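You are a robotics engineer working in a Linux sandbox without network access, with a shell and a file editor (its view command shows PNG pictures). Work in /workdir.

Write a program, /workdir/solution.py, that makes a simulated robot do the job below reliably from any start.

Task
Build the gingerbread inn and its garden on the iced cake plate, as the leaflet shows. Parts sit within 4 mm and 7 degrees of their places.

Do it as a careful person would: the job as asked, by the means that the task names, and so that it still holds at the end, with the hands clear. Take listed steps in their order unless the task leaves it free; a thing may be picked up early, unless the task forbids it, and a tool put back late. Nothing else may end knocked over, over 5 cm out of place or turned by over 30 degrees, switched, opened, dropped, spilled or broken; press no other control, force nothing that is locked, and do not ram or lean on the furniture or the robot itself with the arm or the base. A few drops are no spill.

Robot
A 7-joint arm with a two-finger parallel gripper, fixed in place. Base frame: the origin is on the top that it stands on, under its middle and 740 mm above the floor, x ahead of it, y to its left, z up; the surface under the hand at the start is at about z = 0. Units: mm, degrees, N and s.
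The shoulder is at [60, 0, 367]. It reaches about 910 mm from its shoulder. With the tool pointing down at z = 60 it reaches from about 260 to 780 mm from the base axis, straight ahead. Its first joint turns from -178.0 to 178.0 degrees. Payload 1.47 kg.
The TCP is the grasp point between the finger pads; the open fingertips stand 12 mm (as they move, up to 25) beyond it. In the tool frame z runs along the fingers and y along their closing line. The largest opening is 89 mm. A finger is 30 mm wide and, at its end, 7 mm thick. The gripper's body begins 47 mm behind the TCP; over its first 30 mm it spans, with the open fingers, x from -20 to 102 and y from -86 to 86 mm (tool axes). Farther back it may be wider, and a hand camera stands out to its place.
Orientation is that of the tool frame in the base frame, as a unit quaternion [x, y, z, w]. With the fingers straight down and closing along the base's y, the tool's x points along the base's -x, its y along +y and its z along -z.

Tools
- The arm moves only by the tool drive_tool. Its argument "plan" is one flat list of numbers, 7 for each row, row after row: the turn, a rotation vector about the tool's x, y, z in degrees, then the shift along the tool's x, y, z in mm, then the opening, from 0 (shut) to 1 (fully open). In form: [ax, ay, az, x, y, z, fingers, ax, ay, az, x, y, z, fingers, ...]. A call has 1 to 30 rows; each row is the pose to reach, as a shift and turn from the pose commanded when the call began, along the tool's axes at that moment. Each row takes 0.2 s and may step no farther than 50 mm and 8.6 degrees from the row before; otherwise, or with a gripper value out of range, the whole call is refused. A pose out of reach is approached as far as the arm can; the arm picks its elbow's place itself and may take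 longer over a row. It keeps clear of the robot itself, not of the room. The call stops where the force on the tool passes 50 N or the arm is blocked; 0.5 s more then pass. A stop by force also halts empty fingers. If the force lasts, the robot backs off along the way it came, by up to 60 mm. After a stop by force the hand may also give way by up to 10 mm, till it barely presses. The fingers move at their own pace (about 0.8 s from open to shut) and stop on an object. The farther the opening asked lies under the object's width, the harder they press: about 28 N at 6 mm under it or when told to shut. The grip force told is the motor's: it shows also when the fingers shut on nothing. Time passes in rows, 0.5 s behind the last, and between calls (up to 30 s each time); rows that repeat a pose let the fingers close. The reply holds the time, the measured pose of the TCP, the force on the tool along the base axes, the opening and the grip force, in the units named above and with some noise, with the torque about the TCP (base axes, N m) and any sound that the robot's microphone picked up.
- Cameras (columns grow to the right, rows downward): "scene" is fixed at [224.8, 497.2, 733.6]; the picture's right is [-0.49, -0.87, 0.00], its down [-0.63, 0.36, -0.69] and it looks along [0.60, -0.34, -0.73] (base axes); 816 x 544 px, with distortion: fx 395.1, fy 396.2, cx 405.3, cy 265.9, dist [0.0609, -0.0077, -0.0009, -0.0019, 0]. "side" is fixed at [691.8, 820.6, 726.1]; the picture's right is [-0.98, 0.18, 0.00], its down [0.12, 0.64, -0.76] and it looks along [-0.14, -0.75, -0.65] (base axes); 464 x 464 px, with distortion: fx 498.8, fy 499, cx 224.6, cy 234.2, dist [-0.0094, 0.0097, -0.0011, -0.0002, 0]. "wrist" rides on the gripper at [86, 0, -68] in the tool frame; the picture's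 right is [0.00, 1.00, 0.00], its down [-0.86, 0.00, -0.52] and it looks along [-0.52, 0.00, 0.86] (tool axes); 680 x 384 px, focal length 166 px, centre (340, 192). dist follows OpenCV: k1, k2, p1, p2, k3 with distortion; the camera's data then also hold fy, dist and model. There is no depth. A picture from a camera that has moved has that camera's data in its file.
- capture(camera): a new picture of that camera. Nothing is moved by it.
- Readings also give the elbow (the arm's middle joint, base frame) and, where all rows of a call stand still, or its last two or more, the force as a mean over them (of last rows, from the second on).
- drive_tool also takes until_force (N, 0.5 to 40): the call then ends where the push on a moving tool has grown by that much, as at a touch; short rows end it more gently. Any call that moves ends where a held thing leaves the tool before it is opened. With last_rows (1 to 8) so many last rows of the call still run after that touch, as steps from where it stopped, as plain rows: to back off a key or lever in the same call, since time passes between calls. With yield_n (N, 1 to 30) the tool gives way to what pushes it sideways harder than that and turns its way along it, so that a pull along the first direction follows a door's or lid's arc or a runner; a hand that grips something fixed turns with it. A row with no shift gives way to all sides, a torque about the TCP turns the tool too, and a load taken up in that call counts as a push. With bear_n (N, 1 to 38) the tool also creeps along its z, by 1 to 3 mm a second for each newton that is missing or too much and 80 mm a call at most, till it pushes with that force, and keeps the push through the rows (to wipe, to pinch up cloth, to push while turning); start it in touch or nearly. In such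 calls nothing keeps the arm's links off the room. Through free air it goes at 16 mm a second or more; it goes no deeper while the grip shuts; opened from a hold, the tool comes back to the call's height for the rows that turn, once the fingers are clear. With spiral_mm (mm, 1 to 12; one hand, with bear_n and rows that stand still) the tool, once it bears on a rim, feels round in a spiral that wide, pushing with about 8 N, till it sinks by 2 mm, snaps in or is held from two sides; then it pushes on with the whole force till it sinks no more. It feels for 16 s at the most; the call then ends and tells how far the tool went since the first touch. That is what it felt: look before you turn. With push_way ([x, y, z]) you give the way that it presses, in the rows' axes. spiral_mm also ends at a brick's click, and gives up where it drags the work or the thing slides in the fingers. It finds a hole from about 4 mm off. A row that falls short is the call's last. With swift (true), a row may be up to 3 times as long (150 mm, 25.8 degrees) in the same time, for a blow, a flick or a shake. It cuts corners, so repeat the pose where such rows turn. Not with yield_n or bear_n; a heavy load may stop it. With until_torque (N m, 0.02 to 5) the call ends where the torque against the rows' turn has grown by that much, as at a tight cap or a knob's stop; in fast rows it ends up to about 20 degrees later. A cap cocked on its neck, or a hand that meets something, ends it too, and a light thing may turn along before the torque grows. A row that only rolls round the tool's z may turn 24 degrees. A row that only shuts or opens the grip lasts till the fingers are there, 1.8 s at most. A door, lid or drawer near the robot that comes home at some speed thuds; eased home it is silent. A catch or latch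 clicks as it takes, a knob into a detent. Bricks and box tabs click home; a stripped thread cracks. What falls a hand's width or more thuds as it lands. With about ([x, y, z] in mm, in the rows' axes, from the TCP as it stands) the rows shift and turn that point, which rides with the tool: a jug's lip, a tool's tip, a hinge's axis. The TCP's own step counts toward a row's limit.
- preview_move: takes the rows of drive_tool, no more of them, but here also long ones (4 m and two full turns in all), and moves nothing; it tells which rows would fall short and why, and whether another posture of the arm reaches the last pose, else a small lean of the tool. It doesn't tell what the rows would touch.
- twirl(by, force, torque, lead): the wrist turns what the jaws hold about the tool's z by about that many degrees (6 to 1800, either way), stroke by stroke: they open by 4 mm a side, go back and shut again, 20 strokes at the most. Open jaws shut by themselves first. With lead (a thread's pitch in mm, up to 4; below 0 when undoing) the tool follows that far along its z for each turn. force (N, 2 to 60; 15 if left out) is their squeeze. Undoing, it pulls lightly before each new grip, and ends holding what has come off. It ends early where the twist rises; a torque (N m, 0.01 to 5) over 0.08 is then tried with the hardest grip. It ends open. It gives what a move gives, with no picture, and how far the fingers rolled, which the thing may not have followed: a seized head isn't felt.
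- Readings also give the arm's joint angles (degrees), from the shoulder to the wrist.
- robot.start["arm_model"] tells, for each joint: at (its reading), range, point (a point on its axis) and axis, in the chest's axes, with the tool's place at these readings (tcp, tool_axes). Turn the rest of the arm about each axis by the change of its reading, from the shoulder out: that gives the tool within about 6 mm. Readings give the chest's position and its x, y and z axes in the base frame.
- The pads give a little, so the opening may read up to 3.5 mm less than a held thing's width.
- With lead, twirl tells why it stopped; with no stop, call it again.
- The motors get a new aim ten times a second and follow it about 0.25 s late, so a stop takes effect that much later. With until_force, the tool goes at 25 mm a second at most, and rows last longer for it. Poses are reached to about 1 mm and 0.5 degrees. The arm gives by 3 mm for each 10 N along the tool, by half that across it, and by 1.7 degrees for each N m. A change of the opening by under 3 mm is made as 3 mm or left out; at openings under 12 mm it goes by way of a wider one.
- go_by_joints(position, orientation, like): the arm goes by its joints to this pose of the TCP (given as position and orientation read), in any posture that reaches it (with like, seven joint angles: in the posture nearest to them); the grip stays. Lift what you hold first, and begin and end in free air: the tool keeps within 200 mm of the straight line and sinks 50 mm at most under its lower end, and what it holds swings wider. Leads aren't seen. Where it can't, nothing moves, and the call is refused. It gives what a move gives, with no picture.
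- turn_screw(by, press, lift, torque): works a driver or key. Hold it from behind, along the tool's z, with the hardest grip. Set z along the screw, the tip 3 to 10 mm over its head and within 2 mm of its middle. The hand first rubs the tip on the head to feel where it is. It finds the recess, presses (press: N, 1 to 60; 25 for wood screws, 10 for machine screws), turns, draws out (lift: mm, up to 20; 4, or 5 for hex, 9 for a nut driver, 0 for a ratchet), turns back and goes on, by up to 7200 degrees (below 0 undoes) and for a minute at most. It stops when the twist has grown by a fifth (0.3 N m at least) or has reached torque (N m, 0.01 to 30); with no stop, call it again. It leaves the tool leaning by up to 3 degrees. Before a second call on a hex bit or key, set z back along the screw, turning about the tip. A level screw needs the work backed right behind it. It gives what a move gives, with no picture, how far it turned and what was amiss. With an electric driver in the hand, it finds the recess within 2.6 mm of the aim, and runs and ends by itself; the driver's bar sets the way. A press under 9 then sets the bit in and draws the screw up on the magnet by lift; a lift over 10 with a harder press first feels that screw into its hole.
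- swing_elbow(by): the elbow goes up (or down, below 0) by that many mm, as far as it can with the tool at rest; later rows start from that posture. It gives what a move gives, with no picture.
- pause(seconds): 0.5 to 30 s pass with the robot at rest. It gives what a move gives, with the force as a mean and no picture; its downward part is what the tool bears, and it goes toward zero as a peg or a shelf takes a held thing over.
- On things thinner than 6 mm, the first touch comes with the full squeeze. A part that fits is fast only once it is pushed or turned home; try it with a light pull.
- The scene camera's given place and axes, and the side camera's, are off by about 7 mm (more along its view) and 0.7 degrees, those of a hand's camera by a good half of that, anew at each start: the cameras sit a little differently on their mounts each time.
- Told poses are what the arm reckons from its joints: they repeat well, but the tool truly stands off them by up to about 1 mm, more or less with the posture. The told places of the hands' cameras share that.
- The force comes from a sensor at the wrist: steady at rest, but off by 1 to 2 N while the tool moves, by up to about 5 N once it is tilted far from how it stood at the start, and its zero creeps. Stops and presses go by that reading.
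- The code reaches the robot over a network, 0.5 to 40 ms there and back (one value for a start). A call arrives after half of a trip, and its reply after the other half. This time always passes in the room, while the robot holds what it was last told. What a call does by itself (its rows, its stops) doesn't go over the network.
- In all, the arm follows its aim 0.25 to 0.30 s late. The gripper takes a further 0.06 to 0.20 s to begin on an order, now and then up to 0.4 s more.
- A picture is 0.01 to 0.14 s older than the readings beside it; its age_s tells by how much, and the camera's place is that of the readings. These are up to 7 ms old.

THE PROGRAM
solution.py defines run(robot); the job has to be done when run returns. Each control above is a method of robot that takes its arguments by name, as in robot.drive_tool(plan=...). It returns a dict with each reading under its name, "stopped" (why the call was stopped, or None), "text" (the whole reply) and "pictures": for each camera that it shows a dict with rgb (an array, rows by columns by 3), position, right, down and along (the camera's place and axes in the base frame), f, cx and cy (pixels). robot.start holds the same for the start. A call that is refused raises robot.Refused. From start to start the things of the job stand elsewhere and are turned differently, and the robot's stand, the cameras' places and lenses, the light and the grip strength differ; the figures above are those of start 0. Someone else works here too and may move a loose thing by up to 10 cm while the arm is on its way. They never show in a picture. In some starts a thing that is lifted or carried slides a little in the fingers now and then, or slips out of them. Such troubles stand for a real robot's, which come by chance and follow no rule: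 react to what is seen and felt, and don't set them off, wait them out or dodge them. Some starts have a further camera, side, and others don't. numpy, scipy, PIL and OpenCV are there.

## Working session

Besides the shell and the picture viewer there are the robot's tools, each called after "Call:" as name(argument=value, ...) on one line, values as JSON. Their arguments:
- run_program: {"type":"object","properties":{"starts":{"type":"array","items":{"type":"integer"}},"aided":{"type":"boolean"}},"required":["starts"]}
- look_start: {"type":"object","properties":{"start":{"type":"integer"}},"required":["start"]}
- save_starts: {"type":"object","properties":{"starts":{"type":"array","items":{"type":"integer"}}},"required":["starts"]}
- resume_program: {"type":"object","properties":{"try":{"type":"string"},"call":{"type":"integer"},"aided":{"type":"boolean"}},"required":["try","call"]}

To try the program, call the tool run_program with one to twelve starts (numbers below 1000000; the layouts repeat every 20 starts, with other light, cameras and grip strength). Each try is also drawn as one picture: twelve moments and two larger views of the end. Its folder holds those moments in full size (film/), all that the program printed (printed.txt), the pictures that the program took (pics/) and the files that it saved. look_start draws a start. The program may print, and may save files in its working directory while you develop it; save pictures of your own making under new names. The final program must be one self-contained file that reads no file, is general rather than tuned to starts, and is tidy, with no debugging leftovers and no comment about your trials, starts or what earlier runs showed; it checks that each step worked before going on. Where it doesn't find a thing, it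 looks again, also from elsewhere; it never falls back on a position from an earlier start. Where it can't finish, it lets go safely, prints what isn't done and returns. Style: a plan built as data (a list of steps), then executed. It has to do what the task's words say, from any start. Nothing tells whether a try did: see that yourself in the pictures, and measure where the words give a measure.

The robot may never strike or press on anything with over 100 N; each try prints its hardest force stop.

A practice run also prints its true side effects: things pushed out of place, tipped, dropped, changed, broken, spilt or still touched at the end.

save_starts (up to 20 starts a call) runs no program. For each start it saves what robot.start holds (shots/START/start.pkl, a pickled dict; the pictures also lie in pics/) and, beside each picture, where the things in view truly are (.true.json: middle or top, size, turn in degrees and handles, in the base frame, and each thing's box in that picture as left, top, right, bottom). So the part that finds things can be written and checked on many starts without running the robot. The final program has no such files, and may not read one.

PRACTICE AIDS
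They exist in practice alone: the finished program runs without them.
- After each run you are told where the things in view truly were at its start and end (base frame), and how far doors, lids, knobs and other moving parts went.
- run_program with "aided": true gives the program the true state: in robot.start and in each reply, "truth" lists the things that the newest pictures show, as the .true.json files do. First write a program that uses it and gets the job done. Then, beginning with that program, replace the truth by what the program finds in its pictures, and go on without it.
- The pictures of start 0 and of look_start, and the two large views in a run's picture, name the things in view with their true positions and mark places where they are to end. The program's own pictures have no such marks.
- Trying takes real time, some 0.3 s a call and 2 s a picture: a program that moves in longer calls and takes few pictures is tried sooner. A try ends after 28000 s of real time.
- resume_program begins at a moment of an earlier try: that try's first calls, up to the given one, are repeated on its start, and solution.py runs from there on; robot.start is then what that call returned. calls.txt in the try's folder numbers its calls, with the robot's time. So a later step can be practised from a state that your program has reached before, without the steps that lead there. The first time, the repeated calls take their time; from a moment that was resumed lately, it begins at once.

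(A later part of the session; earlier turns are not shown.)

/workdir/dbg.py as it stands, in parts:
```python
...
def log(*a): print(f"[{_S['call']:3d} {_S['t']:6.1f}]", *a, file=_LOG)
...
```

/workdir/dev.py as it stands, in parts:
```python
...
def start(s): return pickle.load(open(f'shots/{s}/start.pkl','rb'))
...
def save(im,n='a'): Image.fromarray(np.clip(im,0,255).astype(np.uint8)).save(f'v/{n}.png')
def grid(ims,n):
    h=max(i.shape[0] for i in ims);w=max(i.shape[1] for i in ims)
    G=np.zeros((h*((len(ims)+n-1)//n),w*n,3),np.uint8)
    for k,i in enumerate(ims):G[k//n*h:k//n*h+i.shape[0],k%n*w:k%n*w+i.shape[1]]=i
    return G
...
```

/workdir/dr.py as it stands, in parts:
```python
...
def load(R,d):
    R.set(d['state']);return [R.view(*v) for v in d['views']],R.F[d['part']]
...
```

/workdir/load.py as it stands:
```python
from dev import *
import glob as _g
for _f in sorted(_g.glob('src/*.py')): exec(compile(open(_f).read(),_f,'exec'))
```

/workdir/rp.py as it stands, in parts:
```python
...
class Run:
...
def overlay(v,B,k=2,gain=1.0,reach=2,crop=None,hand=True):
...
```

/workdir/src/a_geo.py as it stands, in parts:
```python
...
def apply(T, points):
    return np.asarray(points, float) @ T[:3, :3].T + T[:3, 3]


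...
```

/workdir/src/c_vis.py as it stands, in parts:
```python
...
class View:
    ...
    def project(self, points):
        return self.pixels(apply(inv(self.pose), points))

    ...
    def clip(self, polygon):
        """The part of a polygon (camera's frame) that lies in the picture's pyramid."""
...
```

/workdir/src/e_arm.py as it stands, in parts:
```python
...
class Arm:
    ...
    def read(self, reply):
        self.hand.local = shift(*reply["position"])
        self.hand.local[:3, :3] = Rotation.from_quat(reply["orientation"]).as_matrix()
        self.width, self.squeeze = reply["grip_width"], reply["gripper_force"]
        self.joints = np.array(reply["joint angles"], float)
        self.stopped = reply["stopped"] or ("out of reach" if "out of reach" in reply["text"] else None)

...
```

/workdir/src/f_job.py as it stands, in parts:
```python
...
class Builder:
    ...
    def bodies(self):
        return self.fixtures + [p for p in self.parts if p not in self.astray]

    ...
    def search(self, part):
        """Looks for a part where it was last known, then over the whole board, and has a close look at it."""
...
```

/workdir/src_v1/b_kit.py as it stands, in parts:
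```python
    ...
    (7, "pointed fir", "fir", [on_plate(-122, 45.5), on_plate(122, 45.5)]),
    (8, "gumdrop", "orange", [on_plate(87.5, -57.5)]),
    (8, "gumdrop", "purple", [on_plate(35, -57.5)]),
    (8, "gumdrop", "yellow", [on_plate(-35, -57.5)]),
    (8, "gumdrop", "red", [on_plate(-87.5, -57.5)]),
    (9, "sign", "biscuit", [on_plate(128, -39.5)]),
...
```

```bash
cd /workdir && ls runs | tail -12 && grep -h "SEAT.*gumdrop" runs/016_*/log.txt | awk '{ $1="";$2=""; print }' | cut -c1-70 | head -150 | pr -3 -t -w 180
```

```text
014_start15
014_start16
014_start17
014_start18
015_start0
015_start1
015_start19
015_start5
016_start0
016_start1
016_start19
016_start5
  SEAT orange gumdrop 0 3.7 [-0.2 -0.5]			      SEAT orange gumdrop 3 4.3 [ 1.1 -0.8]			  SEAT orange gumdrop 0 5.9 [-0. -0.6]
  SEAT orange gumdrop 1 4.7 [1.8 0.7]			      SEAT orange gumdrop 4 4.2 [0.2 0.9]			  SEAT orange gumdrop 1 5.9 [ 0.9 -0.1]
  SEAT orange gumdrop 2 -0.1 [-1.6 0.2]			      SEAT orange gumdrop 5 4.2 [-0.5 -0.7]			  SEAT orange gumdrop 2 4.6 [-1.3 0.7]
  SEAT purple gumdrop 0 1.0 [-0.1 -0.3]			      SEAT orange gumdrop 6 4.1 [1.3 0.3]			  SEAT orange gumdrop 3 4.9 [ 0.3 -1. ]
  SEAT yellow gumdrop 0 1.0 [-0.1 -0.4]			      SEAT orange gumdrop 7 3.0 [-1.3 0.6]			  SEAT orange gumdrop 4 5.3 [0.6 0.7]
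  SEAT red gumdrop 0 4.7 [-0.5 0. ]			      SEAT orange gumdrop 8 3.7 [ 0.3 -1. ]			  SEAT orange gumdrop 5 3.6 [-1.5 -0. ]
  SEAT red gumdrop 1 2.8 [1.2 0.2]			      SEAT orange gumdrop 9 3.8 [0.3 0.9]			  SEAT orange gumdrop 6 5.5 [ 1.7 -0.9]
  SEAT red gumdrop 2 4.2 [-0. 0.3]			      SEAT orange gumdrop 10 2.9 [-1. -0.5]			  SEAT orange gumdrop 7 4.1 [-1.3 0.8]
  SEAT red gumdrop 3 4.2 [-0.5 -0.8]			      SEAT orange gumdrop 11 3.6 [ 1.2 -0.6]			  SEAT orange gumdrop 8 4.1 [-0.1 -1. ]
  SEAT red gumdrop 4 2.8 [0.9 0.6]			      SEAT orange gumdrop 12 3.7 [-0.5 1.7]			  SEAT orange gumdrop 9 5.1 [1. 0.6]
  SEAT red gumdrop 5 3.9 [-1.3 -0.4]			      SEAT orange gumdrop 13 3.6 [ 0.1 -1.8]			  SEAT orange gumdrop 10 3.2 [-1.7 0.4]
  SEAT red gumdrop 6 2.9 [ 1. -0.6]			      SEAT orange gumdrop 14 3.5 [0.8 0.8]			  SEAT orange gumdrop 11 5.4 [ 1.5 -1.2]
  SEAT red gumdrop 7 3.9 [-0.7 1.6]			      SEAT orange gumdrop 0 0.0 [0.2 0.4]			  SEAT orange gumdrop 12 4.7 [-0.1 1. ]
  SEAT red gumdrop 8 3.5 [ 0.2 -1.2]			      SEAT orange gumdrop 0 4.4 [-0.1 0. ]			  SEAT orange gumdrop 13 3.8 [-0.9 -0.6]
  SEAT red gumdrop 9 0.0 [1.8 0.3]			      SEAT orange gumdrop 1 4.4 [0.3 0.7]			  SEAT orange gumdrop 14 5.0 [ 1.1 -0.7]
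  SEAT orange gumdrop 0 4.6 [0.2 0.2]			      SEAT orange gumdrop 2 3.7 [-0.4 0.2]			  SEAT orange gumdrop 0 2.3 [-0. 0.]
  SEAT orange gumdrop 1 4.6 [0.3 0.8]			      SEAT orange gumdrop 3 3.9 [ 0.3 -0.9]			  SEAT orange gumdrop 0 3.2 [-1.3 0.1]
  SEAT orange gumdrop 2 4.0 [-0.6 -0.3]			      SEAT orange gumdrop 4 3.6 [-0. 0.7]			  SEAT orange gumdrop 1 4.3 [ 1.1 -0.1]
  SEAT orange gumdrop 3 4.5 [ 0.9 -1. ]			      SEAT orange gumdrop 5 3.4 [-0.6 -0.3]			  SEAT orange gumdrop 2 4.1 [-0.3 0.7]
  SEAT orange gumdrop 4 4.5 [0.2 1.1]			      SEAT orange gumdrop 6 3.7 [ 1.3 -0.2]			  SEAT orange gumdrop 3 3.5 [ 0.1 -1. ]
  SEAT orange gumdrop 5 3.6 [-1.2 -1.1]			      SEAT orange gumdrop 7 2.6 [-1.1 1. ]			  SEAT orange gumdrop 4 4.0 [1. 0.8]
  SEAT orange gumdrop 6 4.4 [1. 0.5]			      SEAT orange gumdrop 8 3.4 [ 0.4 -1.4]			  SEAT orange gumdrop 5 2.6 [-0.9 -0.2]
  SEAT orange gumdrop 7 3.9 [-0.3 0.6]			      SEAT orange gumdrop 9 3.2 [0.5 0.8]			  SEAT orange gumdrop 6 3.4 [ 0.3 -1.2]
  SEAT orange gumdrop 8 4.1 [ 0.5 -1.1]			      SEAT orange gumdrop 10 2.3 [-1. -0.1]			  SEAT orange gumdrop 7 3.6 [-0. 1.1]
  SEAT orange gumdrop 9 4.1 [0.2 0.6]			      SEAT orange gumdrop 11 3.3 [ 1.2 -0.8]			  SEAT orange gumdrop 8 2.5 [-0.7 -0.9]
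  SEAT orange gumdrop 10 2.1 [-1.6 0.2]			      SEAT orange gumdrop 12 2.7 [-0.9 1.1]			  SEAT orange gumdrop 9 3.9 [1.5 0.5]
  SEAT orange gumdrop 11 4.0 [ 1.7 -0.8]		      SEAT orange gumdrop 13 2.8 [-0.6 -1.1]			  SEAT orange gumdrop 10 0.9 [-1.9 0.4]
  SEAT orange gumdrop 12 3.2 [-0.6 1.2]			      SEAT orange gumdrop 14 3.2 [1.1 0.8]			  SEAT purple gumdrop 0 0.4 [-0.2 -0.1]
  SEAT orange gumdrop 13 3.6 [-0.7 -1.4]		      SEAT orange gumdrop 0 0.3 [-0.2 0.2]			  SEAT yellow gumdrop 0 0.3 [-0. -0.2]
  SEAT orange gumdrop 14 3.7 [1.5 0.4]			      SEAT orange gumdrop 0 4.1 [ 0.2 -0.2]			  SEAT red gumdrop 0 4.4 [0. 0.3]
  SEAT orange gumdrop 0 0.1 [0.1 0.2]			      SEAT orange gumdrop 1 4.0 [0.5 1. ]			  SEAT red gumdrop 1 4.2 [ 0.3 -0.4]
  SEAT orange gumdrop 0 4.5 [0. 0.5]			      SEAT orange gumdrop 2 2.3 [-1.1 0.3]			  SEAT red gumdrop 2 4.3 [-0.3 0.9]
  SEAT orange gumdrop 1 4.0 [0.7 0.4]			      SEAT orange gumdrop 3 4.1 [ 0.9 -1.2]			  SEAT red gumdrop 3 4.1 [ 0.1 -1.1]
  SEAT orange gumdrop 2 3.6 [-0.9 -0.4]			      SEAT orange gumdrop 4 3.5 [0.1 1.3]			  SEAT red gumdrop 4 4.0 [0.5 0.5]
  SEAT orange gumdrop 3 3.7 [ 0.7 -0.3]			      SEAT orange gumdrop 5 3.5 [-1.5 -1.3]			  SEAT red gumdrop 5 4.4 [-0.9 0.2]
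  SEAT orange gumdrop 4 3.7 [0.1 1.2]			      SEAT orange gumdrop 6 4.0 [1.9 0.5]			  SEAT red gumdrop 6 4.8 [ 0.6 -0.8]
  SEAT orange gumdrop 5 3.6 [-0.7 -1.1]			      SEAT orange gumdrop 7 1.5 [-1.3 0.3]			  SEAT red gumdrop 7 5.2 [-0.6 1. ]
  SEAT orange gumdrop 6 3.5 [1.1 0.2]			      SEAT orange gumdrop 8 3.6 [ 0.3 -1.4]			  SEAT red gumdrop 8 5.1 [-0.3 -1. ]
  SEAT orange gumdrop 7 2.8 [-1.2 0.5]			      SEAT orange gumdrop 9 3.4 [0.4 1.1]			  SEAT red gumdrop 9 3.6 [1.5 0.3]
  SEAT orange gumdrop 8 3.3 [ 0.2 -1. ]			      SEAT orange gumdrop 10 1.6 [-1.1 0.1]			  SEAT red gumdrop 10 5.1 [-1.4 0.7]
  SEAT orange gumdrop 9 3.2 [0.4 0.9]			      SEAT orange gumdrop 11 3.5 [ 1.4 -0.7]			  SEAT red gumdrop 11 4.9 [ 0.4 -1.5]
  SEAT orange gumdrop 10 2.6 [-1.3 -0.4]		      SEAT orange gumdrop 12 1.2 [-1.4 0.8]			  SEAT red gumdrop 12 4.9 [0.7 1.3]
  SEAT orange gumdrop 11 3.2 [ 1.7 -0.8]		      SEAT purple gumdrop 0 1.7 [0.5 0.3]			  SEAT red gumdrop 13 5.1 [-1.6 -0.3]
  SEAT orange gumdrop 12 2.8 [-0.4 1.6]			      SEAT purple gumdrop 1 1.5 [0.1 0.4]			  SEAT red gumdrop 14 3.0 [ 2.2 -0.4]
  SEAT orange gumdrop 13 2.6 [-1. -0.9]			      SEAT purple gumdrop 2 0.8 [ 0.2 -0.7]			  SEAT red gumdrop 0 0.9 [-0.3 0.3]
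  SEAT orange gumdrop 14 3.2 [1.4 0.4]			      SEAT yellow gumdrop 0 -0.2 [ 0.2 -0.1]			  SEAT red gumdrop 0 3.8 [ 0.5 -0.3]
  SEAT orange gumdrop 0 -0.1 [-0.3 -0.1]		      SEAT red gumdrop 0 3.8 [ 0.5 -0. ]			  SEAT red gumdrop 1 3.4 [ 0.5 -0.6]
  SEAT orange gumdrop 0 4.3 [ 0.1 -0.1]			      SEAT red gumdrop 1 3.5 [0.9 0.4]				  SEAT red gumdrop 2 5.1 [-0.6 1.1]
  SEAT orange gumdrop 1 4.3 [0.6 0.4]			      SEAT red gumdrop 2 4.5 [-1.4 -0.2]			  SEAT red gumdrop 3 3.7 [ 0.1 -1. ]
  SEAT orange gumdrop 2 2.9 [-1.7 0.5]			      SEAT red gumdrop 3 0.7 [1.7 0. ]				  SEAT red gumdrop 4 3.7 [0.7 0.5]
```

```bash
cd /workdir && cat rp.py dev.py | head -120; cat st.py | head -40
```

```text
from load import *
import sys
class FakeRobot:
    def __init__(s): s.start=start(0)
def frames(b): return dict(board=b.board, plate=b.plate, mount=b.arm.mount, hand=b.arm.hand, **{f"{p.name}#{i}": p for i, p in enumerate(b.parts)})
class Run:
    def __init__(s,name):
        s.dir=glob.glob(f'runs/{name}*')[0];s.adj=pickle.load(open(s.dir+'/adj.pkl','rb')) if os.path.exists(s.dir+'/adj.pkl') else []
        calls=[int(l.split()[0]) for l in open(s.dir+'/calls.txt') if 'capture' in l]
        pics=[p for p in sorted(glob.glob(s.dir+'/pics/*.png'),key=lambda p:int(os.path.basename(p).split('_')[0])) if not os.path.basename(p).startswith('000')]
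        s.pics=dict(zip(calls,pics));s.b=Builder(FakeRobot());s.F=frames(s.b)
    def set(s,state):
        for k,(L,par) in state.items(): s.F[k].local=L.copy();s.F[k].parent=s.F[par] if par else None
    def view(s,call,cam='wrist',opening=OPEN):
        return View(loadpic(s.pics[call] if call else s.dir+f'/pics/000_{cam}.png'),s.b.arm.mount if cam=='wrist' else None,opening)
    def load(s,n,when='after'):
        a=s.adj[n];s.set(a[when]);V=[]
        for (call,cam,op,car),car2 in zip(a['views'],a['carriers']):
            v=s.view(call,cam,op);v.carrier.local=(car if when=='before' else car2).copy();V.append(v)
        return V
def overlay(v,B,k=2,gain=1.0,reach=2,crop=None,hand=True):
    B=B+v.hand;dr=v.draw(B);im=cv2.resize(np.clip(v.rgb*gain,0,255).astype(np.uint8),None,fx=k,fy=k,interpolation=cv2.INTER_CUBIC)
    for i in np.unique(dr[0][dr[0]>=0]):
        b=B[i]
        if b.name=='table' or b.stuff=='other' or (b.name=='hand' and not hand):continue
        e=Edges.__new__(Edges);e.view=v;e.body=b
        if e.lay_out(B,i,dr,True,3.):
            for u in e.uv: cv2.circle(im,(int((u[0]+.5)*k),int((u[1]+.5)*k)),k//4,(255,0,255) if b.stuff in('icing','mint','red') else (0,255,255),-1)
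    if crop: im=im[crop[1]*k:crop[3]*k,crop[0]*k:crop[2]*k]
    return im
if __name__=='__main__':
    R=Run(sys.argv[1]);ims=[]
    for n in sys.argv[2:]:
        for v in R.load(int(n)): ims.append(overlay(v,R.b.bodies(),crop=(100,0,580,330)))
    save(grid(ims,2))
import json,glob,pickle,os,numpy as np,cv2
from PIL import Image
from scipy.spatial.transform import Rotation as Rot
np.set_printoptions(precision=2,suppress=True,linewidth=170)
STARTS=[s for s in range(20) if s!=9]
def start(s): return pickle.load(open(f'shots/{s}/start.pkl','rb'))
def things(s):
    ths={}
    for f in glob.glob(f'shots/{s}/pics/*.true.json'):
        for th in json.load(open(f))['things']: ths[(th['name'],tuple(th['centre']))]=th
    return list(ths.values())
def Tz(x,y,a,z=0):
    T=np.eye(4);T[:3,:3]=Rot.from_euler('z',a,degrees=True).as_matrix();T[:3,3]=x,y,z;return T
def plateT(s):
    pl=[t for t in things(s) if 'plate' in t['name']][0]
    return Tz(*pl['centre'][:2],pl['yaw'])
def ap(T,p): return np.asarray(p,float)@T[:3,:3].T+T[:3,3]
def proj(c,P):
    P=np.asarray(P,float)-c['position'];R=np.array([c['right'],c['down'],c['along']])
    q=P@R.T;x=q[...,0]/q[...,2];y=q[...,1]/q[...,2]
    if 'dist' in c:
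        k1,k2,p1,p2,k3=c['dist'];r2=x*x+y*y;g=1+r2*(k1+r2*(k2+r2*k3))
        x,y=x*g+2*p1*x*y+p2*(r2+2*x*x),y*g+p1*(r2+2*y*y)+2*p2*x*y
    return np.stack([c['f']*x+c['cx'],c.get('fy',c['f'])*y+c['cy']],-1)
def loadpic(p):
    c=json.load(open(p[:-4]+'.json'));c['rgb']=np.array(Image.open(p).convert('RGB'))
    for k in('position','right','down','along'):c[k]=np.array(c[k])
    return c
def ortho(c,T,o,u,v,w,h,res,interp=cv2.INTER_CUBIC):
    U,V=np.meshgrid((np.arange(int(w/res))+.5)*res,(np.arange(int(h/res))+.5)*res)
    P=np.array(o,float)+U[...,None]*np.array(u,float)+V[...,None]*np.array(v,float)
    m=(proj(c,ap(T,P))-0.5).astype(np.float32)
    return cv2.remap(c['rgb'],m[...,0],m[...,1],interp)
def save(im,n='a'): Image.fromarray(np.clip(im,0,255).astype(np.uint8)).save(f'v/{n}.png')
def grid(ims,n):
    h=max(i.shape[0] for i in ims);w=max(i.shape[1] for i in ims)
    G=np.zeros((h*((len(ims)+n-1)//n),w*n,3),np.uint8)
    for k,i in enumerate(ims):G[k//n*h:k//n*h+i.shape[0],k%n*w:k%n*w+i.shape[1]]=i
    return G
def og(c,o,u,v,w,h,res,step=10,T=np.eye(4),gain=1.):
    im=np.clip(ortho(c,T,o,u,v,w,h,res)*float(gain),0,255).astype(np.uint8)
    iu=int(np.argmax(np.abs(u)));iv=int(np.argmax(np.abs(v)))
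    for a in range(int(np.ceil(min(o[iu],o[iu]+w*u[iu])/step))*step,int(max(o[iu],o[iu]+w*u[iu]))+1,step):
        X=int(round((a-o[iu])/u[iu]/res-.5))
        cv2.putText(im,str(a),(X-10,11),0,.38,(255,255,0),1)
        for b in range(int(np.ceil(min(o[iv],o[iv]+h*v[iv])/step))*step,int(max(o[iv],o[iv]+h*v[iv]))+1,step):
            Y=int(round((b-o[iv])/v[iv]/res-.5));cv2.drawMarker(im,(X,Y),(0,255,255),cv2.MARKER_CROSS,5,1)
            if X<step/res: cv2.putText(im,str(b),(0,Y+4),0,.38,(255,255,0),1)
    return im
def cal():
    C=pickle.load(open('cal_003_start8.pkl','rb'));Ti=np.linalg.inv(Tz(0.3,-.9,-.35))
    for c in C:
        c['position']=ap(Ti,c['position'])
        for k in('right','down','along'):c[k]=Ti[:3,:3]@c[k]
    return C
import re,sys,glob,collections,numpy as np
S=collections.defaultdict(list);SH=collections.defaultdict(list);H=collections.defaultdict(list)
for d in sorted(glob.glob(f'runs/{sys.argv[1]}*')):
    seat=[];final=False
    for l in open(d+'/log.txt'):
        t=l[13:].strip()
        if t.startswith('FINAL'): final=True
        if m:=re.match(r'SEAT (.*?) (\d+) ([-\d.]+)',t):
            if m[2]=='0': seat.append([m[1]])
            seat[-1].append(m[3])
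        if m:=re.match(r'SITS (.*?) (\d) share (\S+) hits (\d+)/(\d+) off (\S+) (\S+)',t):
            S[m[1].split()[-1]+'F'*final].append((float(m[3]),(int(m[4])+1)/(int(m[5])+1),float(m[6]),float(m[7])))
        if m:=re.match(r'SHARES (\d+)/(\d+)(.*)',t):
            for w in m[3].split():
                k,v=w.split(':');SH[k].append(float(v))
                if '*' in k: H[k].append(int(m[1])/max(1,int(m[2])))
    print(d[9:],' ; '.join(s[0]+' '+' '.join(s[1:]) for s in seat if len(s)>2))
if len(sys.argv)>2:
    for k,v in S.items():
        v=np.array(v);print(k,len(v),'share',np.sort(v[:,0])[:3],'hits',np.sort(v[:,1])[:3].round(2),'mm',np.sort(v[:,2])[-3:],'deg',np.sort(v[:,3])[-3:])
    print({k:sorted(v)[:3] for k,v in SH.items()});print({k:np.round(sorted(v)[:2],2).tolist() for k,v in H.items()})
```

```bash
cd /workdir && python3 - <<'E'
import re
L=open('runs/016_start19/log.txt').read().split('\n')
prev=None
for i,l in enumerate(L):
    m=re.search(r'J \[([^\]]*)\]',l)
    if m:
        J=[int(x) for x in m.group(1).split()]
        if (abs(J[4])>60 or J[5]<15) and prev is None: prev=i
        if prev is not None and i-prev<1: 
            print('\n'.join(x[:210] for x in L[i-14:i+30]))
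            break
E
```

```text
[ 31   69.5]   fit6 plate [-0.1 -0.  -0.1 -0.1  0.1 -0.4] (344, 350) | wall#0 [-0.2  0.3 -0.3 -0.   0.1 -0. ] (43, 56) 0.1s
[ 31   69.5] SITS wall 1 share 0.89 hits 43/56 off 0.3 0.4
[ 31   69.5] pick wall#1 c38 tool[-46.6  -0.  173.9 -66.2  -0.   44.4]
[ 32   75.6]     drive n24  at [-212.2 -114.9  127.8] F [ 0.1 -0.1  0.1] w 49.9 g 0.0 J [ 13  62 -23  67  -6  34  58]  
[ 33   75.6]   fit7 wall#1 [ 0.  -0.   0.1 -0.3  0.1  0. ] (97, 105) 0.1s
[ 33   75.6] SHARES 97/105 wal*:0.87 roo:0.85 roo:0.87 gab:0.96
[ 34   77.1]     drive n4  at [-213.8 -113.5  108.2] F [-0.1  0.1  0.4] w 22.1 g 0.1 J [ 13  65 -23  66  -6  33  59]  
[ 35   80.4]     drive n14 {'until_force': 5} at [-214.  -114.2   58.2] F [0.1 0.2 0.4] w 22.1 g 0.1 J [ 12  72 -23  62  -6  30  61]  
[ 36   82.0]     drive n3  at [-214.  -114.3   58.3] F [0.2 0.1 0.4] w 7.6 g 21.8 J [ 12  72 -23  62  -6  30  61]  
[ 37   84.2]     drive n8  at [-213.6 -113.7  108.8] F [-0.1 -0.2 -0.3] w 7.6 g 21.9 J [ 13  65 -23  66  -6  33  59]  
[ 37   84.2] put wall@[-55.   35.5] c38 tool[-46.6  -0.  173.9 -66.2  -0.   44.4]
[ 38   90.2]     drive n27  at [-55.9 101.9 108.7] F [-0.3 -0.4  0.1] w 7.6 g 21.9 J [ -39   26   24  130   58   18 -114]  
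[ 39   90.2]       truth-model: wall#1 [1.  0.1 1.1] tilt 0/0 yaw 1
[ 39   90.2]   fit8 plate [-0.   0.2 -0.1  0.4  1.2 -0.9] (374, 394) 0.2s
[ 40   92.2]     drive n6 {'until_force': 4} at [-55.1 101.6  87.2] F [-0.2 -0.4  0.3] w 7.6 g 21.6 J [ -41   30   26  130   61   16 -120]  
[ 41   92.2]       truth-model: wall#1 [1.1 0.5 2.2] tilt 1/0 yaw 1 ; wall#0 [ 3.  -0.6  0.8] tilt 0/0 yaw -0
[ 41   92.2]   fit9 plate [ 0.1  0.   0.   0.1 -0.1 -0.5] (299, 313) 0.2s
[ 42   93.5]     drive n3  at [-54.8 101.8  86.1] F [-0.3 -0.5  0.2] w 7.6 g 22.0 J [ -41   30   26  130   62   14 -120]  
[ 43   95.7]     drive n8 {'until_force': 4.0} at [-55.3 101.8  73.9] F [-0.2 -0.5  0.3] w 7.6 g 22.2 J [ -41   33   27  129   63   14 -122]  
[ 43   95.7] SEAT wall 0 -0.2 [-0.3  0.2]
[ 44   97.0]     drive n3  at [-55.2 101.8  73.9] F [-0.3 -0.4  0.7] w 15.1 g 0.0 J [ -41   33   27  129   63   14 -122]  
[ 45   99.4]     drive n9  at [-55.1 102.  128.5] F [-0.1 -0.6  0.5] w 15.1 g 0.1 J [ -38   22   23  132   56   20 -111]  
[ 46   99.4]       truth-model: wall#0 [ 2.9 -0.7  1.3] tilt 0/0 yaw -0
[ 46   99.4]   fit10 plate [-0.  -0.   0.  -0.4 -0.3  0.3] (328, 334) | wall#1 [ 0.2 -0.8  0.2 -0.3 -0.3 -1.4] (111, 115) 0.2s
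[ 46   99.4] SITS wall 1 share 0.78 hits 111/115 off 1.6 0.9
[ 46   99.4] pick gable#4 c2 tool[ -9.4  -0.  179.8  -2.5  -0.  112. ]
[ 47  104.9]     drive n21  at [-278.1   40.4  190.5] F [ 0.5 -0.   0.5] w 49.9 g 0.1 J [ -6  57 -22  58  18  63  24]  
[ 48  104.9]   fit11 gable#4 [-0.  -0.  -0.2  0.6  0.4 -0. ] (103, 103) 0.1s
[ 48  104.9] SHARES 103/103 roo:0.73 gab*:0.90 gab:0.86
[ 49  106.5]     drive n4  at [-277.7   41.7  171.2] F [ 0.2 -0.3  0.5] w 22.1 g 0.2 J [ -6  58 -22  58  18  61  24]  
[ 50  109.6]     drive n13 {'until_force': 5} at [-277.2   41.   126.3] F [0.3 0.  0.4] w 22.1 g 0.1 J [ -6  62 -21  60  18  56  24]  
[ 51  111.4]     drive n3  at [-277.2   41.1  126.2] F [ 0.4 -0.   0.6] w 7.6 g 21.9 J [ -6  62 -21  60  18  56  24]  
[ 52  113.6]     drive n8  at [-276.7   41.5  171.4] F [ 0.3  0.1 -0.6] w 7.6 g 22.4 J [ -6  58 -22  60  18  61  24]  
[ 52  113.6] put gable@[ 0.  80.5] c2 tool[ -9.4  -0.  179.8  -2.5  -0.  112. ]
[ 53  117.8]     drive n18  at [  1.8  81.7 229.5] F [ 0.1 -0.1 -0.1] w 7.6 g 22.2 J [ 25   4 -28 131  -4  41  48]  
[ 54  117.8]       truth-model: gable#4 [0.  0.4 0.7] tilt 0/0 yaw -0
[ 54  117.8]   fit12 plate [-0.  -0.  -0.   0.7 -0.4  1. ] (257, 279) 0.2s
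[ 55  119.8]     drive n6 {'until_force': 4} at [  2.4  80.8 208.1] F [ 0.4 -0.1 -0.3] w 7.6 g 22.4 J [ 24   7 -28 132  -2  38  47]  
[ 56  119.8]       truth-model: gable#4 [0.7 0.5 1.3] tilt 0/0 yaw -0
[ 56  119.8]   fit13 plate [ 0.   0.1 -0.  -0.  -0.1  0.1] (265, 298) 0.2s
[ 57  121.1]     drive n3  at [  2.2  81.  206.7] F [ 0.1  0.1 -0.2] w 7.6 g 21.7 J [ 24   7 -28 132  -2  37  47]  
[ 58  123.5]     drive n9 {'until_force': 4} at [  2.3  80.6 178.1] F [ 0.2 -0.2 -0.3] w 7.6 g 22.4 J [ 24  11 -27 133   1  33  45]  
[ 59  128.1]     drive n20 {'until_force': 4.0} at [  2.6  80.3 142.2] F [ 0.2 -0.1 -0.1] w 7.6 g 21.7 J [ 22  17 -25 134   5  27  43]  
[ 59  128.1] SEAT gable 0 0.2 [ 0.1 -0.2]
```

```bash
cd /workdir && python3 - <<'E'
import re
L=open('runs/016_start19/log.txt').read().split('\n')
for i,l in enumerate(L):
    m=re.search(r'J \[([^\]]*)\]',l)
    if m:
        J=[int(x) for x in m.group(1).split()]
        if (abs(J[4])>75 or J[5]<5):
            print('\n'.join(re.sub(r'F \[.*?\] ','',x)[:190] for x in L[i-14:i+32] if 'fit' not in x and 'truth' not in x))
            break
E
cat load.py; python3 - <<'E'
import pickle,numpy as np
np.set_printoptions(precision=2,suppress=True)
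s=pickle.load(open('/workdir/shots/0/start.pkl','rb'))
print(s['arm_model'])
E
```

```text
[ 92  190.9]     drive n5 {'until_force': 4} at [ 16.2  40.2 150.6] w 7.6 g 21.7 J [-20  42   4  94  33  82 -67]  
[ 93  192.3]     drive n3  at [ 16.1  40.3 150.6] w 12.8 g 0.3 J [-20  42   4  94  33  82 -67]  
[ 94  194.3]     drive n7  at [-15.9  50.5 179.3] w 12.8 g 0.0 J [-22  43   4  87  31  89 -66]  
[ 95  194.3] SITS roof 1 share 0.73 hits 12/28 off 0.5 0.4
[ 95  194.3] pick roof#2 c21 tool[  0.   18.    0.   19.5   0.  100.4]
[ 96  200.5]     drive n23  at [-260.8  -61.9  163.8] w 49.9 g 0.1 J [  6  65 -28  54  16  52  36]  
[ 97  200.5] SHARES 83/91 roo*:0.85
[ 98  202.1]     drive n4  at [-260.5  -61.8  143.8] w 22.1 g 0.1 J [  6  66 -28  54  17  50  36]  
[ 99  204.4]     drive n9 {'until_force': 5} at [-260.2  -61.7  114.3] w 22.1 g 0.3 J [  5  69 -27  54  17  47  37]  
[100  206.0]     drive n3  at [-260.3  -61.3  114.5] w 7.6 g 22.7 J [  5  69 -27  53  17  48  37]  
[101  207.8]     drive n6  at [-260.5  -61.8  149.3] w 7.6 g 22.1 J [  6  66 -28  54  16  51  36]  
[101  207.8] put roof@[-77.8  35.5] c21 tool[  0.   18.    0.   19.5   0.  100.4]
[102  213.0]     drive n23  at [-14.2  56.  211.1] w 7.6 g 22.0 J [ 73  28 -76 152 -20 -21 -18]  
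[104  215.0]     drive n6 {'until_force': 4} at [-13.3  55.1 188.7] w 7.6 g 21.8 J [ 67  33 -70 152 -19 -25 -16]  
[106  216.5]     drive n4 {'until_force': 4} at [-11.6  56.2 189.8] w 7.6 g 22.4 J [ 68  33 -71 152 -19 -26 -16]  
[107  218.9]     drive n9 {'until_force': 4} at [-11.3  55.9 175.7] w 7.6 g 21.0 J [ 64  36 -67 152 -18 -28 -15]  
[108  220.1]     drive n3 {'until_force': 4} at [-11.4  56.3 172.7] w 7.6 g 22.1 J [ 64  36 -66 152 -18 -29 -15]  
[109  221.6]     drive n5 {'until_force': 4} at [-13.4  55.  170.9] w 7.6 g 22.4 J [ 63  37 -66 151 -18 -29 -14]  
[110  223.0]     drive n3  at [-13.3  55.  170.1] w 13.2 g 0.3 J [ 63  36 -66 151 -19 -28 -14]  
[111  225.2]     drive n8  at [ 13.9  69.  202.7] w 12.8 g 0.1 J [ 81  30 -80 158 -16 -23 -18]  
[112  225.2] SITS roof 1 share 0.66 hits 25/40 off 1.4 0.4
[112  225.2] pick ridge#15 c2 tool[ 0.  -0.   0.  -0.   0.  22.5]
[113  227.5]     swing n0 {'by': 200} at [ 14.   68.9 203.4] w 12.8 g 0.0 J [ 44  13 -28 154  48 -29 -79]  out of reach, approached as far as the arm can: row 1
[114  233.3]     drive n26  at [ 285.6 -154.3   83.9] w 49.9 g 0.1 J [ 28  72  25  46 154 -65 -84]  
[115  233.3] SHARES 86/90 spl:0.89 spl:0.81 fen:0.79 fen:0.82 sig:0.81 rid*:0.60
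[116  234.8]     drive n4  at [ 284.5 -154.4   65. ] w 24.0 g 0.1 J [ 28  75  25  45 153 -64 -84]  
[117  236.4]     drive n5 {'until_force': 5} at [ 284.5 -154.5   51.9] w 24.0 g 0.0 J [ 28  77  25  44 152 -64 -84]  
[118  238.5]     drive n3  at [ 284.4 -154.4   51.8] w 9.2 g 17.8 J [ 28  77  25  44 152 -64 -84]  
[119  240.3]     drive n6  at [ 285.7 -154.3   87.2] w 9.2 g 17.9 J [ 27  72  26  47 152 -66 -83]  
[119  240.3] put ridge@[ 0.  35.5] c2 tool[ 0.  -0.   0.  -0.   0.  22.5]
[120  244.9]     drive n23  at [  3.3  33.5 227.3] w 9.2 g 18.0 J [ -39   78   93   82  101  -95 -176]  out of reach, approached as far as the arm can: row 19 (row 19: joint 6, 7 at its end 
[120  244.9] !! TROUBLE in put the move was cut short
[120  244.9] set_back
[121  248.2]     drive n13  at [ 42.4  75.9 429.3] w 9.2 g 18.2 J [ -37   38   71   70  144  -95 -153]  
[121  248.2] set_back
[122  249.4]     swing n0 {'by': 200} at [ 42.4  76.  429.4] w 9.2 g 18.0 J [ -29   30   49   68  157  -90 -163]  out of reach, approached as far as the arm can: row 1
[123  254.2]     drive n21  at [ 285.5 -153.8   98.5] w 9.2 g 17.7 J [ 25  72  33  48 146 -67 -80]  
[124  259.4]     drive n23 {'until_force': 4.0} at [ 285.2 -154.6   56.6] w 9.2 g 17.8 J [ 26  77  33  45 145 -65 -81]  
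from dev import *
import glob as _g
for _f in sorted(_g.glob('src/*.py')): exec(compile(open(_f).read(),_f,'exec'))
{'at': [-96.86, -50.04, 64.23, 122.28, 43.75, 86.49, 132.77], 'range': [[-175.0, 175.0], [-116.0, 118.0], [-175.0, 175.0], [-3.0, 181.0], [-175.0, 175.0], [-95.0, 178.0], [-175.0, 175.0]], 'point': [[60.0, 0.0, 0.0], [60.0, 0.0, 0.0], [86.8, 223.0, 188.2], [132.0, 202.8, 205.7], [406.1, -13.9, 240.6], [406.1, -13.9, 240.6], [457.8, -69.6, 143.6]], 'axis': [[0.0, 0.0, 1.0], [0.9928, -0.1194, 0.0], [0.0915, 0.761, 0.6423], [0.5008, 0.5223, -0.6902], [0.6788, -0.7317, -0.0612], [0.7331, 0.6801, 0.0], [0.0, 0.0, -1.0]], 'slides': [False, False, False, False, False, False, False], 'tcp': [457.8, -69.6, -6.2], 'tool_axes': [[-1.0, -0.0014, 0.0], [-0.0014, 1.0, 0.0], [0.0, 0.0, -1.0]]}
```

```bash
cd /workdir && export OMP_NUM_THREADS=1 && cat > ring.py <<'E'
from rp import *
ims=[]
for name in ('016_start0','016_start1/','016_start5'):
    R=Run(name.rstrip('/')) if not name.endswith('/') else None
    if R is None:
        import glob as g
        og_=glob.glob
        glob.glob=lambda p:(['runs/016_start1'] if p.startswith('runs/016_start1*') else og_(p))
        R=Run('016_start1'); glob.glob=og_
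    V=R.load(1)
    P=R.b.plate.pose
    for v in V[3:4]:
        res=0.125
        x,y=np.meshgrid(np.arange(-110,110,res),np.arange(-38,-78,-res))
        pts=apply(P,np.dstack([x,y,np.full(x.shape,34.5)]))
        uv=v.project(pts).astype(np.float32)
        im=cv2.remap(v.rgb,uv,None,cv2.INTER_CUBIC)
        im=np.clip((im-np.percentile(im,3))/(np.percentile(im,99.9)-np.percentile(im,3))*255,0,255).astype(np.uint8).copy()
        for cx in (-87.5,-35,35,87.5):
            for r in (13.4,): cv2.circle(im,(int((cx+110)/res),int((57.5-38)/res)),int(r/res),(255,0,255),1)
        ims.append(im)
save(grid(ims,1))
E
python3 ring.py
```

```text
(no output)
```

View /workdir/v/a.png

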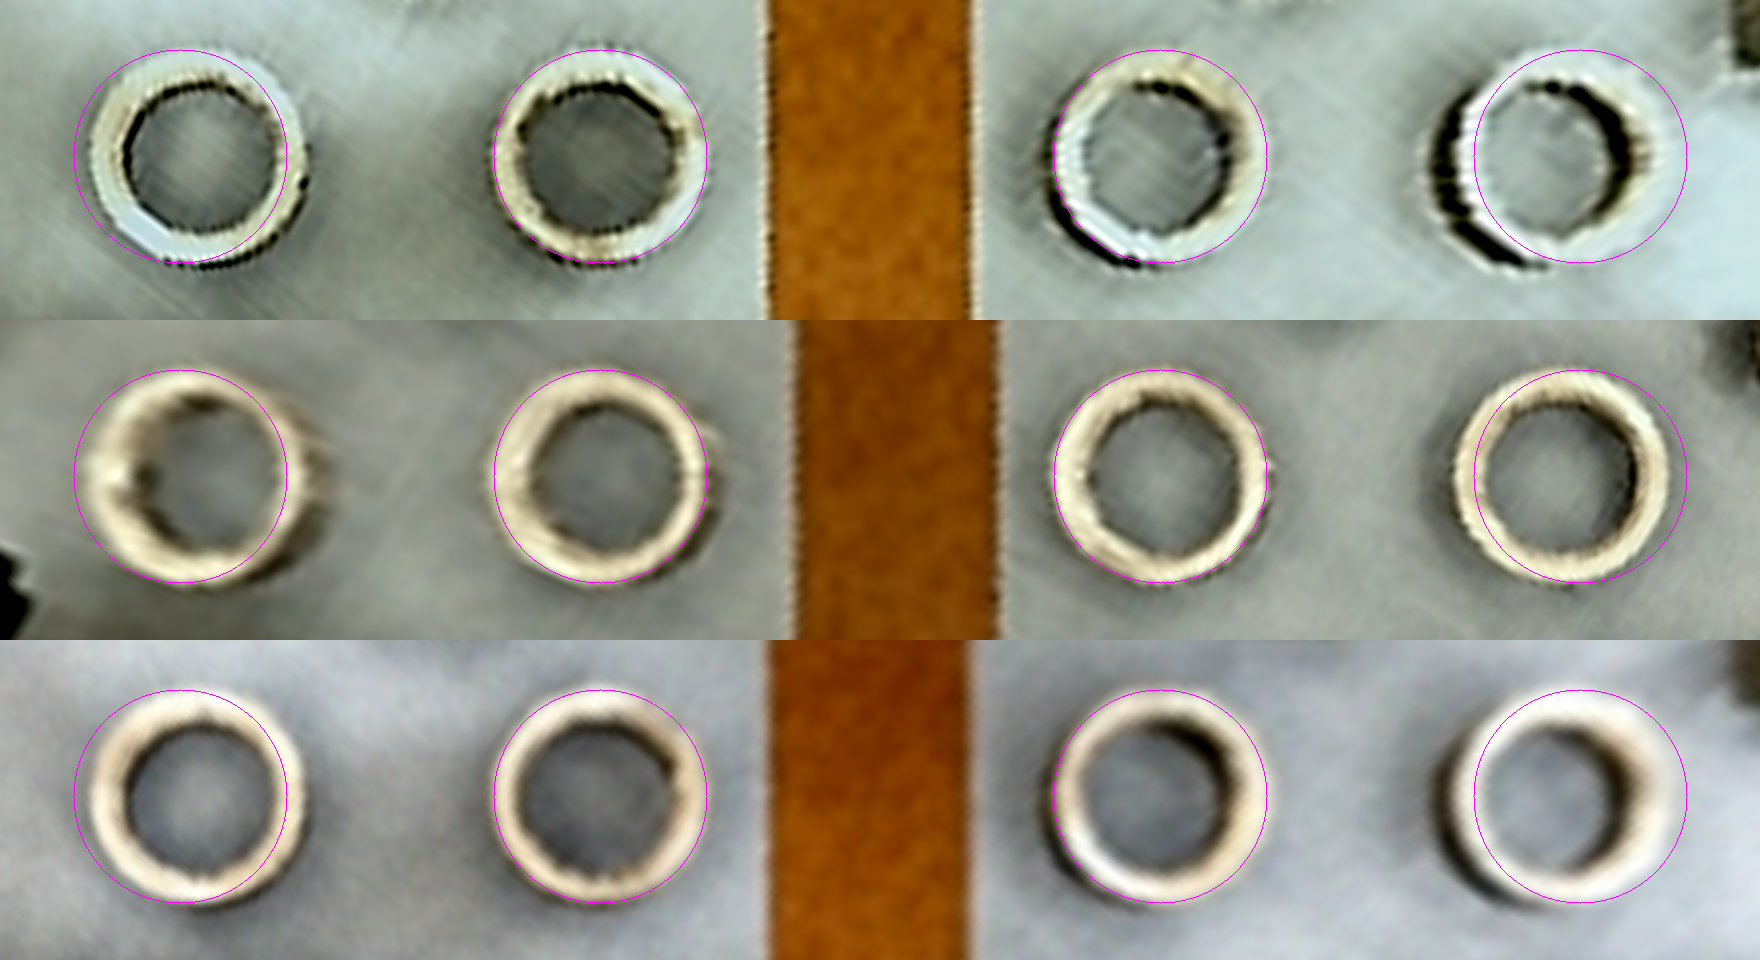

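```bash
cd /workdir && export OMP_NUM_THREADS=1 && sed -i 's/on_plate(87.5, -57.5)/on_plate(85, -57.5)/; s/on_plate(-87.5, -57.5)/on_plate(-85, -57.5)/' src/b_kit.py && python3 - <<'E'
import re
s=open('/workdir/rp.py').read()
s=s.replace("s.dir=glob.glob(f'runs/{name}*')[0]","s.dir=sorted(glob.glob(f'runs/{name}*'))[0]")
open('/workdir/rp.py','w').write(s)
E
cat > ring.py <<'E'
from rp import *
ims=[]
for name in ('016_start1','016_start5'):
    R=Run(name)
    V=R.load(1)
    P=R.b.plate.pose
    v=V[3]
    B=R.b.bodies()
    ims.append(overlay(v,B,k=4,crop=(130,0,550,300),gain=1.0))
save(grid(ims[1:],1))
E
python3 ring.py; grep -h "SEAT" runs/016_*/log.txt runs/015_*/log.txt | grep -v gumdrop | cut -c14-70 | sort | awk '{k=$2" "$3; if ($3 ~ /^[0-9]+$/) k=$2; a[k]=a[k]" | "$0} END {for (k in a) print a[k]}' | sed 's/SEAT [a-z ]*//2g' | cut -c1-600
```

```text
 | SEAT split fir 0 -0.1 [ 0.3 -0.6] | 0 0.0 [ 0.2 -0. ] | 0 0.2 [-0.5 -0.4] | 0 0.3 [-0.3 -0.1] | 0 0.4 [ 0.7 -0.1] | 0 0.6 [-0.2 -0. ]
 | SEAT ridge 0 -0.2 [ 0.8 -0.4] | 0 -0.3 [ 0.2 -0.1] | 0 -0.3 [ 0.3 -0.2] | 0 -0.8 [0.3 0.3] | 0 0.3 [ 0.2 -0.3] | 0 0.4 [ 0.8 -0.2]
 | SEAT pointed fir 0 -0.2 [ 0.1 -0.1] | 0 -0.2 [-0.8  0.1] | 0 0.2 [ 0.  -0.5] | 0 0.2 [0.1 0.4] | 0 0.3 [0.3 0. ] | 0 0.5 [-0.1 -0.6]
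 | SEAT gable 0 -0.0 [0.3 0.3] | 0 -0.3 [-0.   0.3] | 0 0.0 [ 0.2 -0.2] | 0 0.0 [-0.3  0.2] | 0 0.2 [ 0.1 -0.2] | 0 0.2 [ 0.5 -0.1] | 0 0.3 [-0.2 -0.3] | 0 0.4 [-0.2 -0.2]
 | SEAT fence 0 -0.1 [0.2 0.1] | 0 -0.3 [0.6 0.7] | 0 0.3 [-0.5  0. ] | 0 0.4 [ 0.  -0.1] | 0 0.4 [-0.1  0.2] | 0 0.6 [-0.5 -0.1]
 | SEAT wall 0 -0.0 [-0.1 -0. ] | 0 -0.0 [-0.3  0. ] | 0 -0.1 [-0.1  0.2] | 0 -0.2 [-0.3  0.2] | 0 0.2 [ 0.  -0.2] | 0 0.2 [ 0.5 -0.1] | 0 0.2 [0.2 0.1] | 0 0.3 [-0.3  0.2] | 0 5.5 [-0.  -0.1] | 0 6.1 [-0.1 -0.9] | 1 5.7 [ 0.9 -0.1] | 2 5.9 [-0.2  1.1] | 3 6.1 [ 0.5 -0.6] | 4 5.8 [0.1 0.3]
 | SEAT stick 0 -0.1 [-0.1 -0.5] | 0 0.1 [-0.3 -0.5] | 0 0.2 [ 0.3 -0.1] | 0 0.2 [-0.   0.1] | 0 0.4 [-0.2 -0.1] | 0 0.4 [-0.5  0.1]
 | SEAT sign 0 0.2 [-0.1 -0.1] | 0 0.5 [-0.5 -0.6] | 0 1.1 [-0.1  0.2]
```

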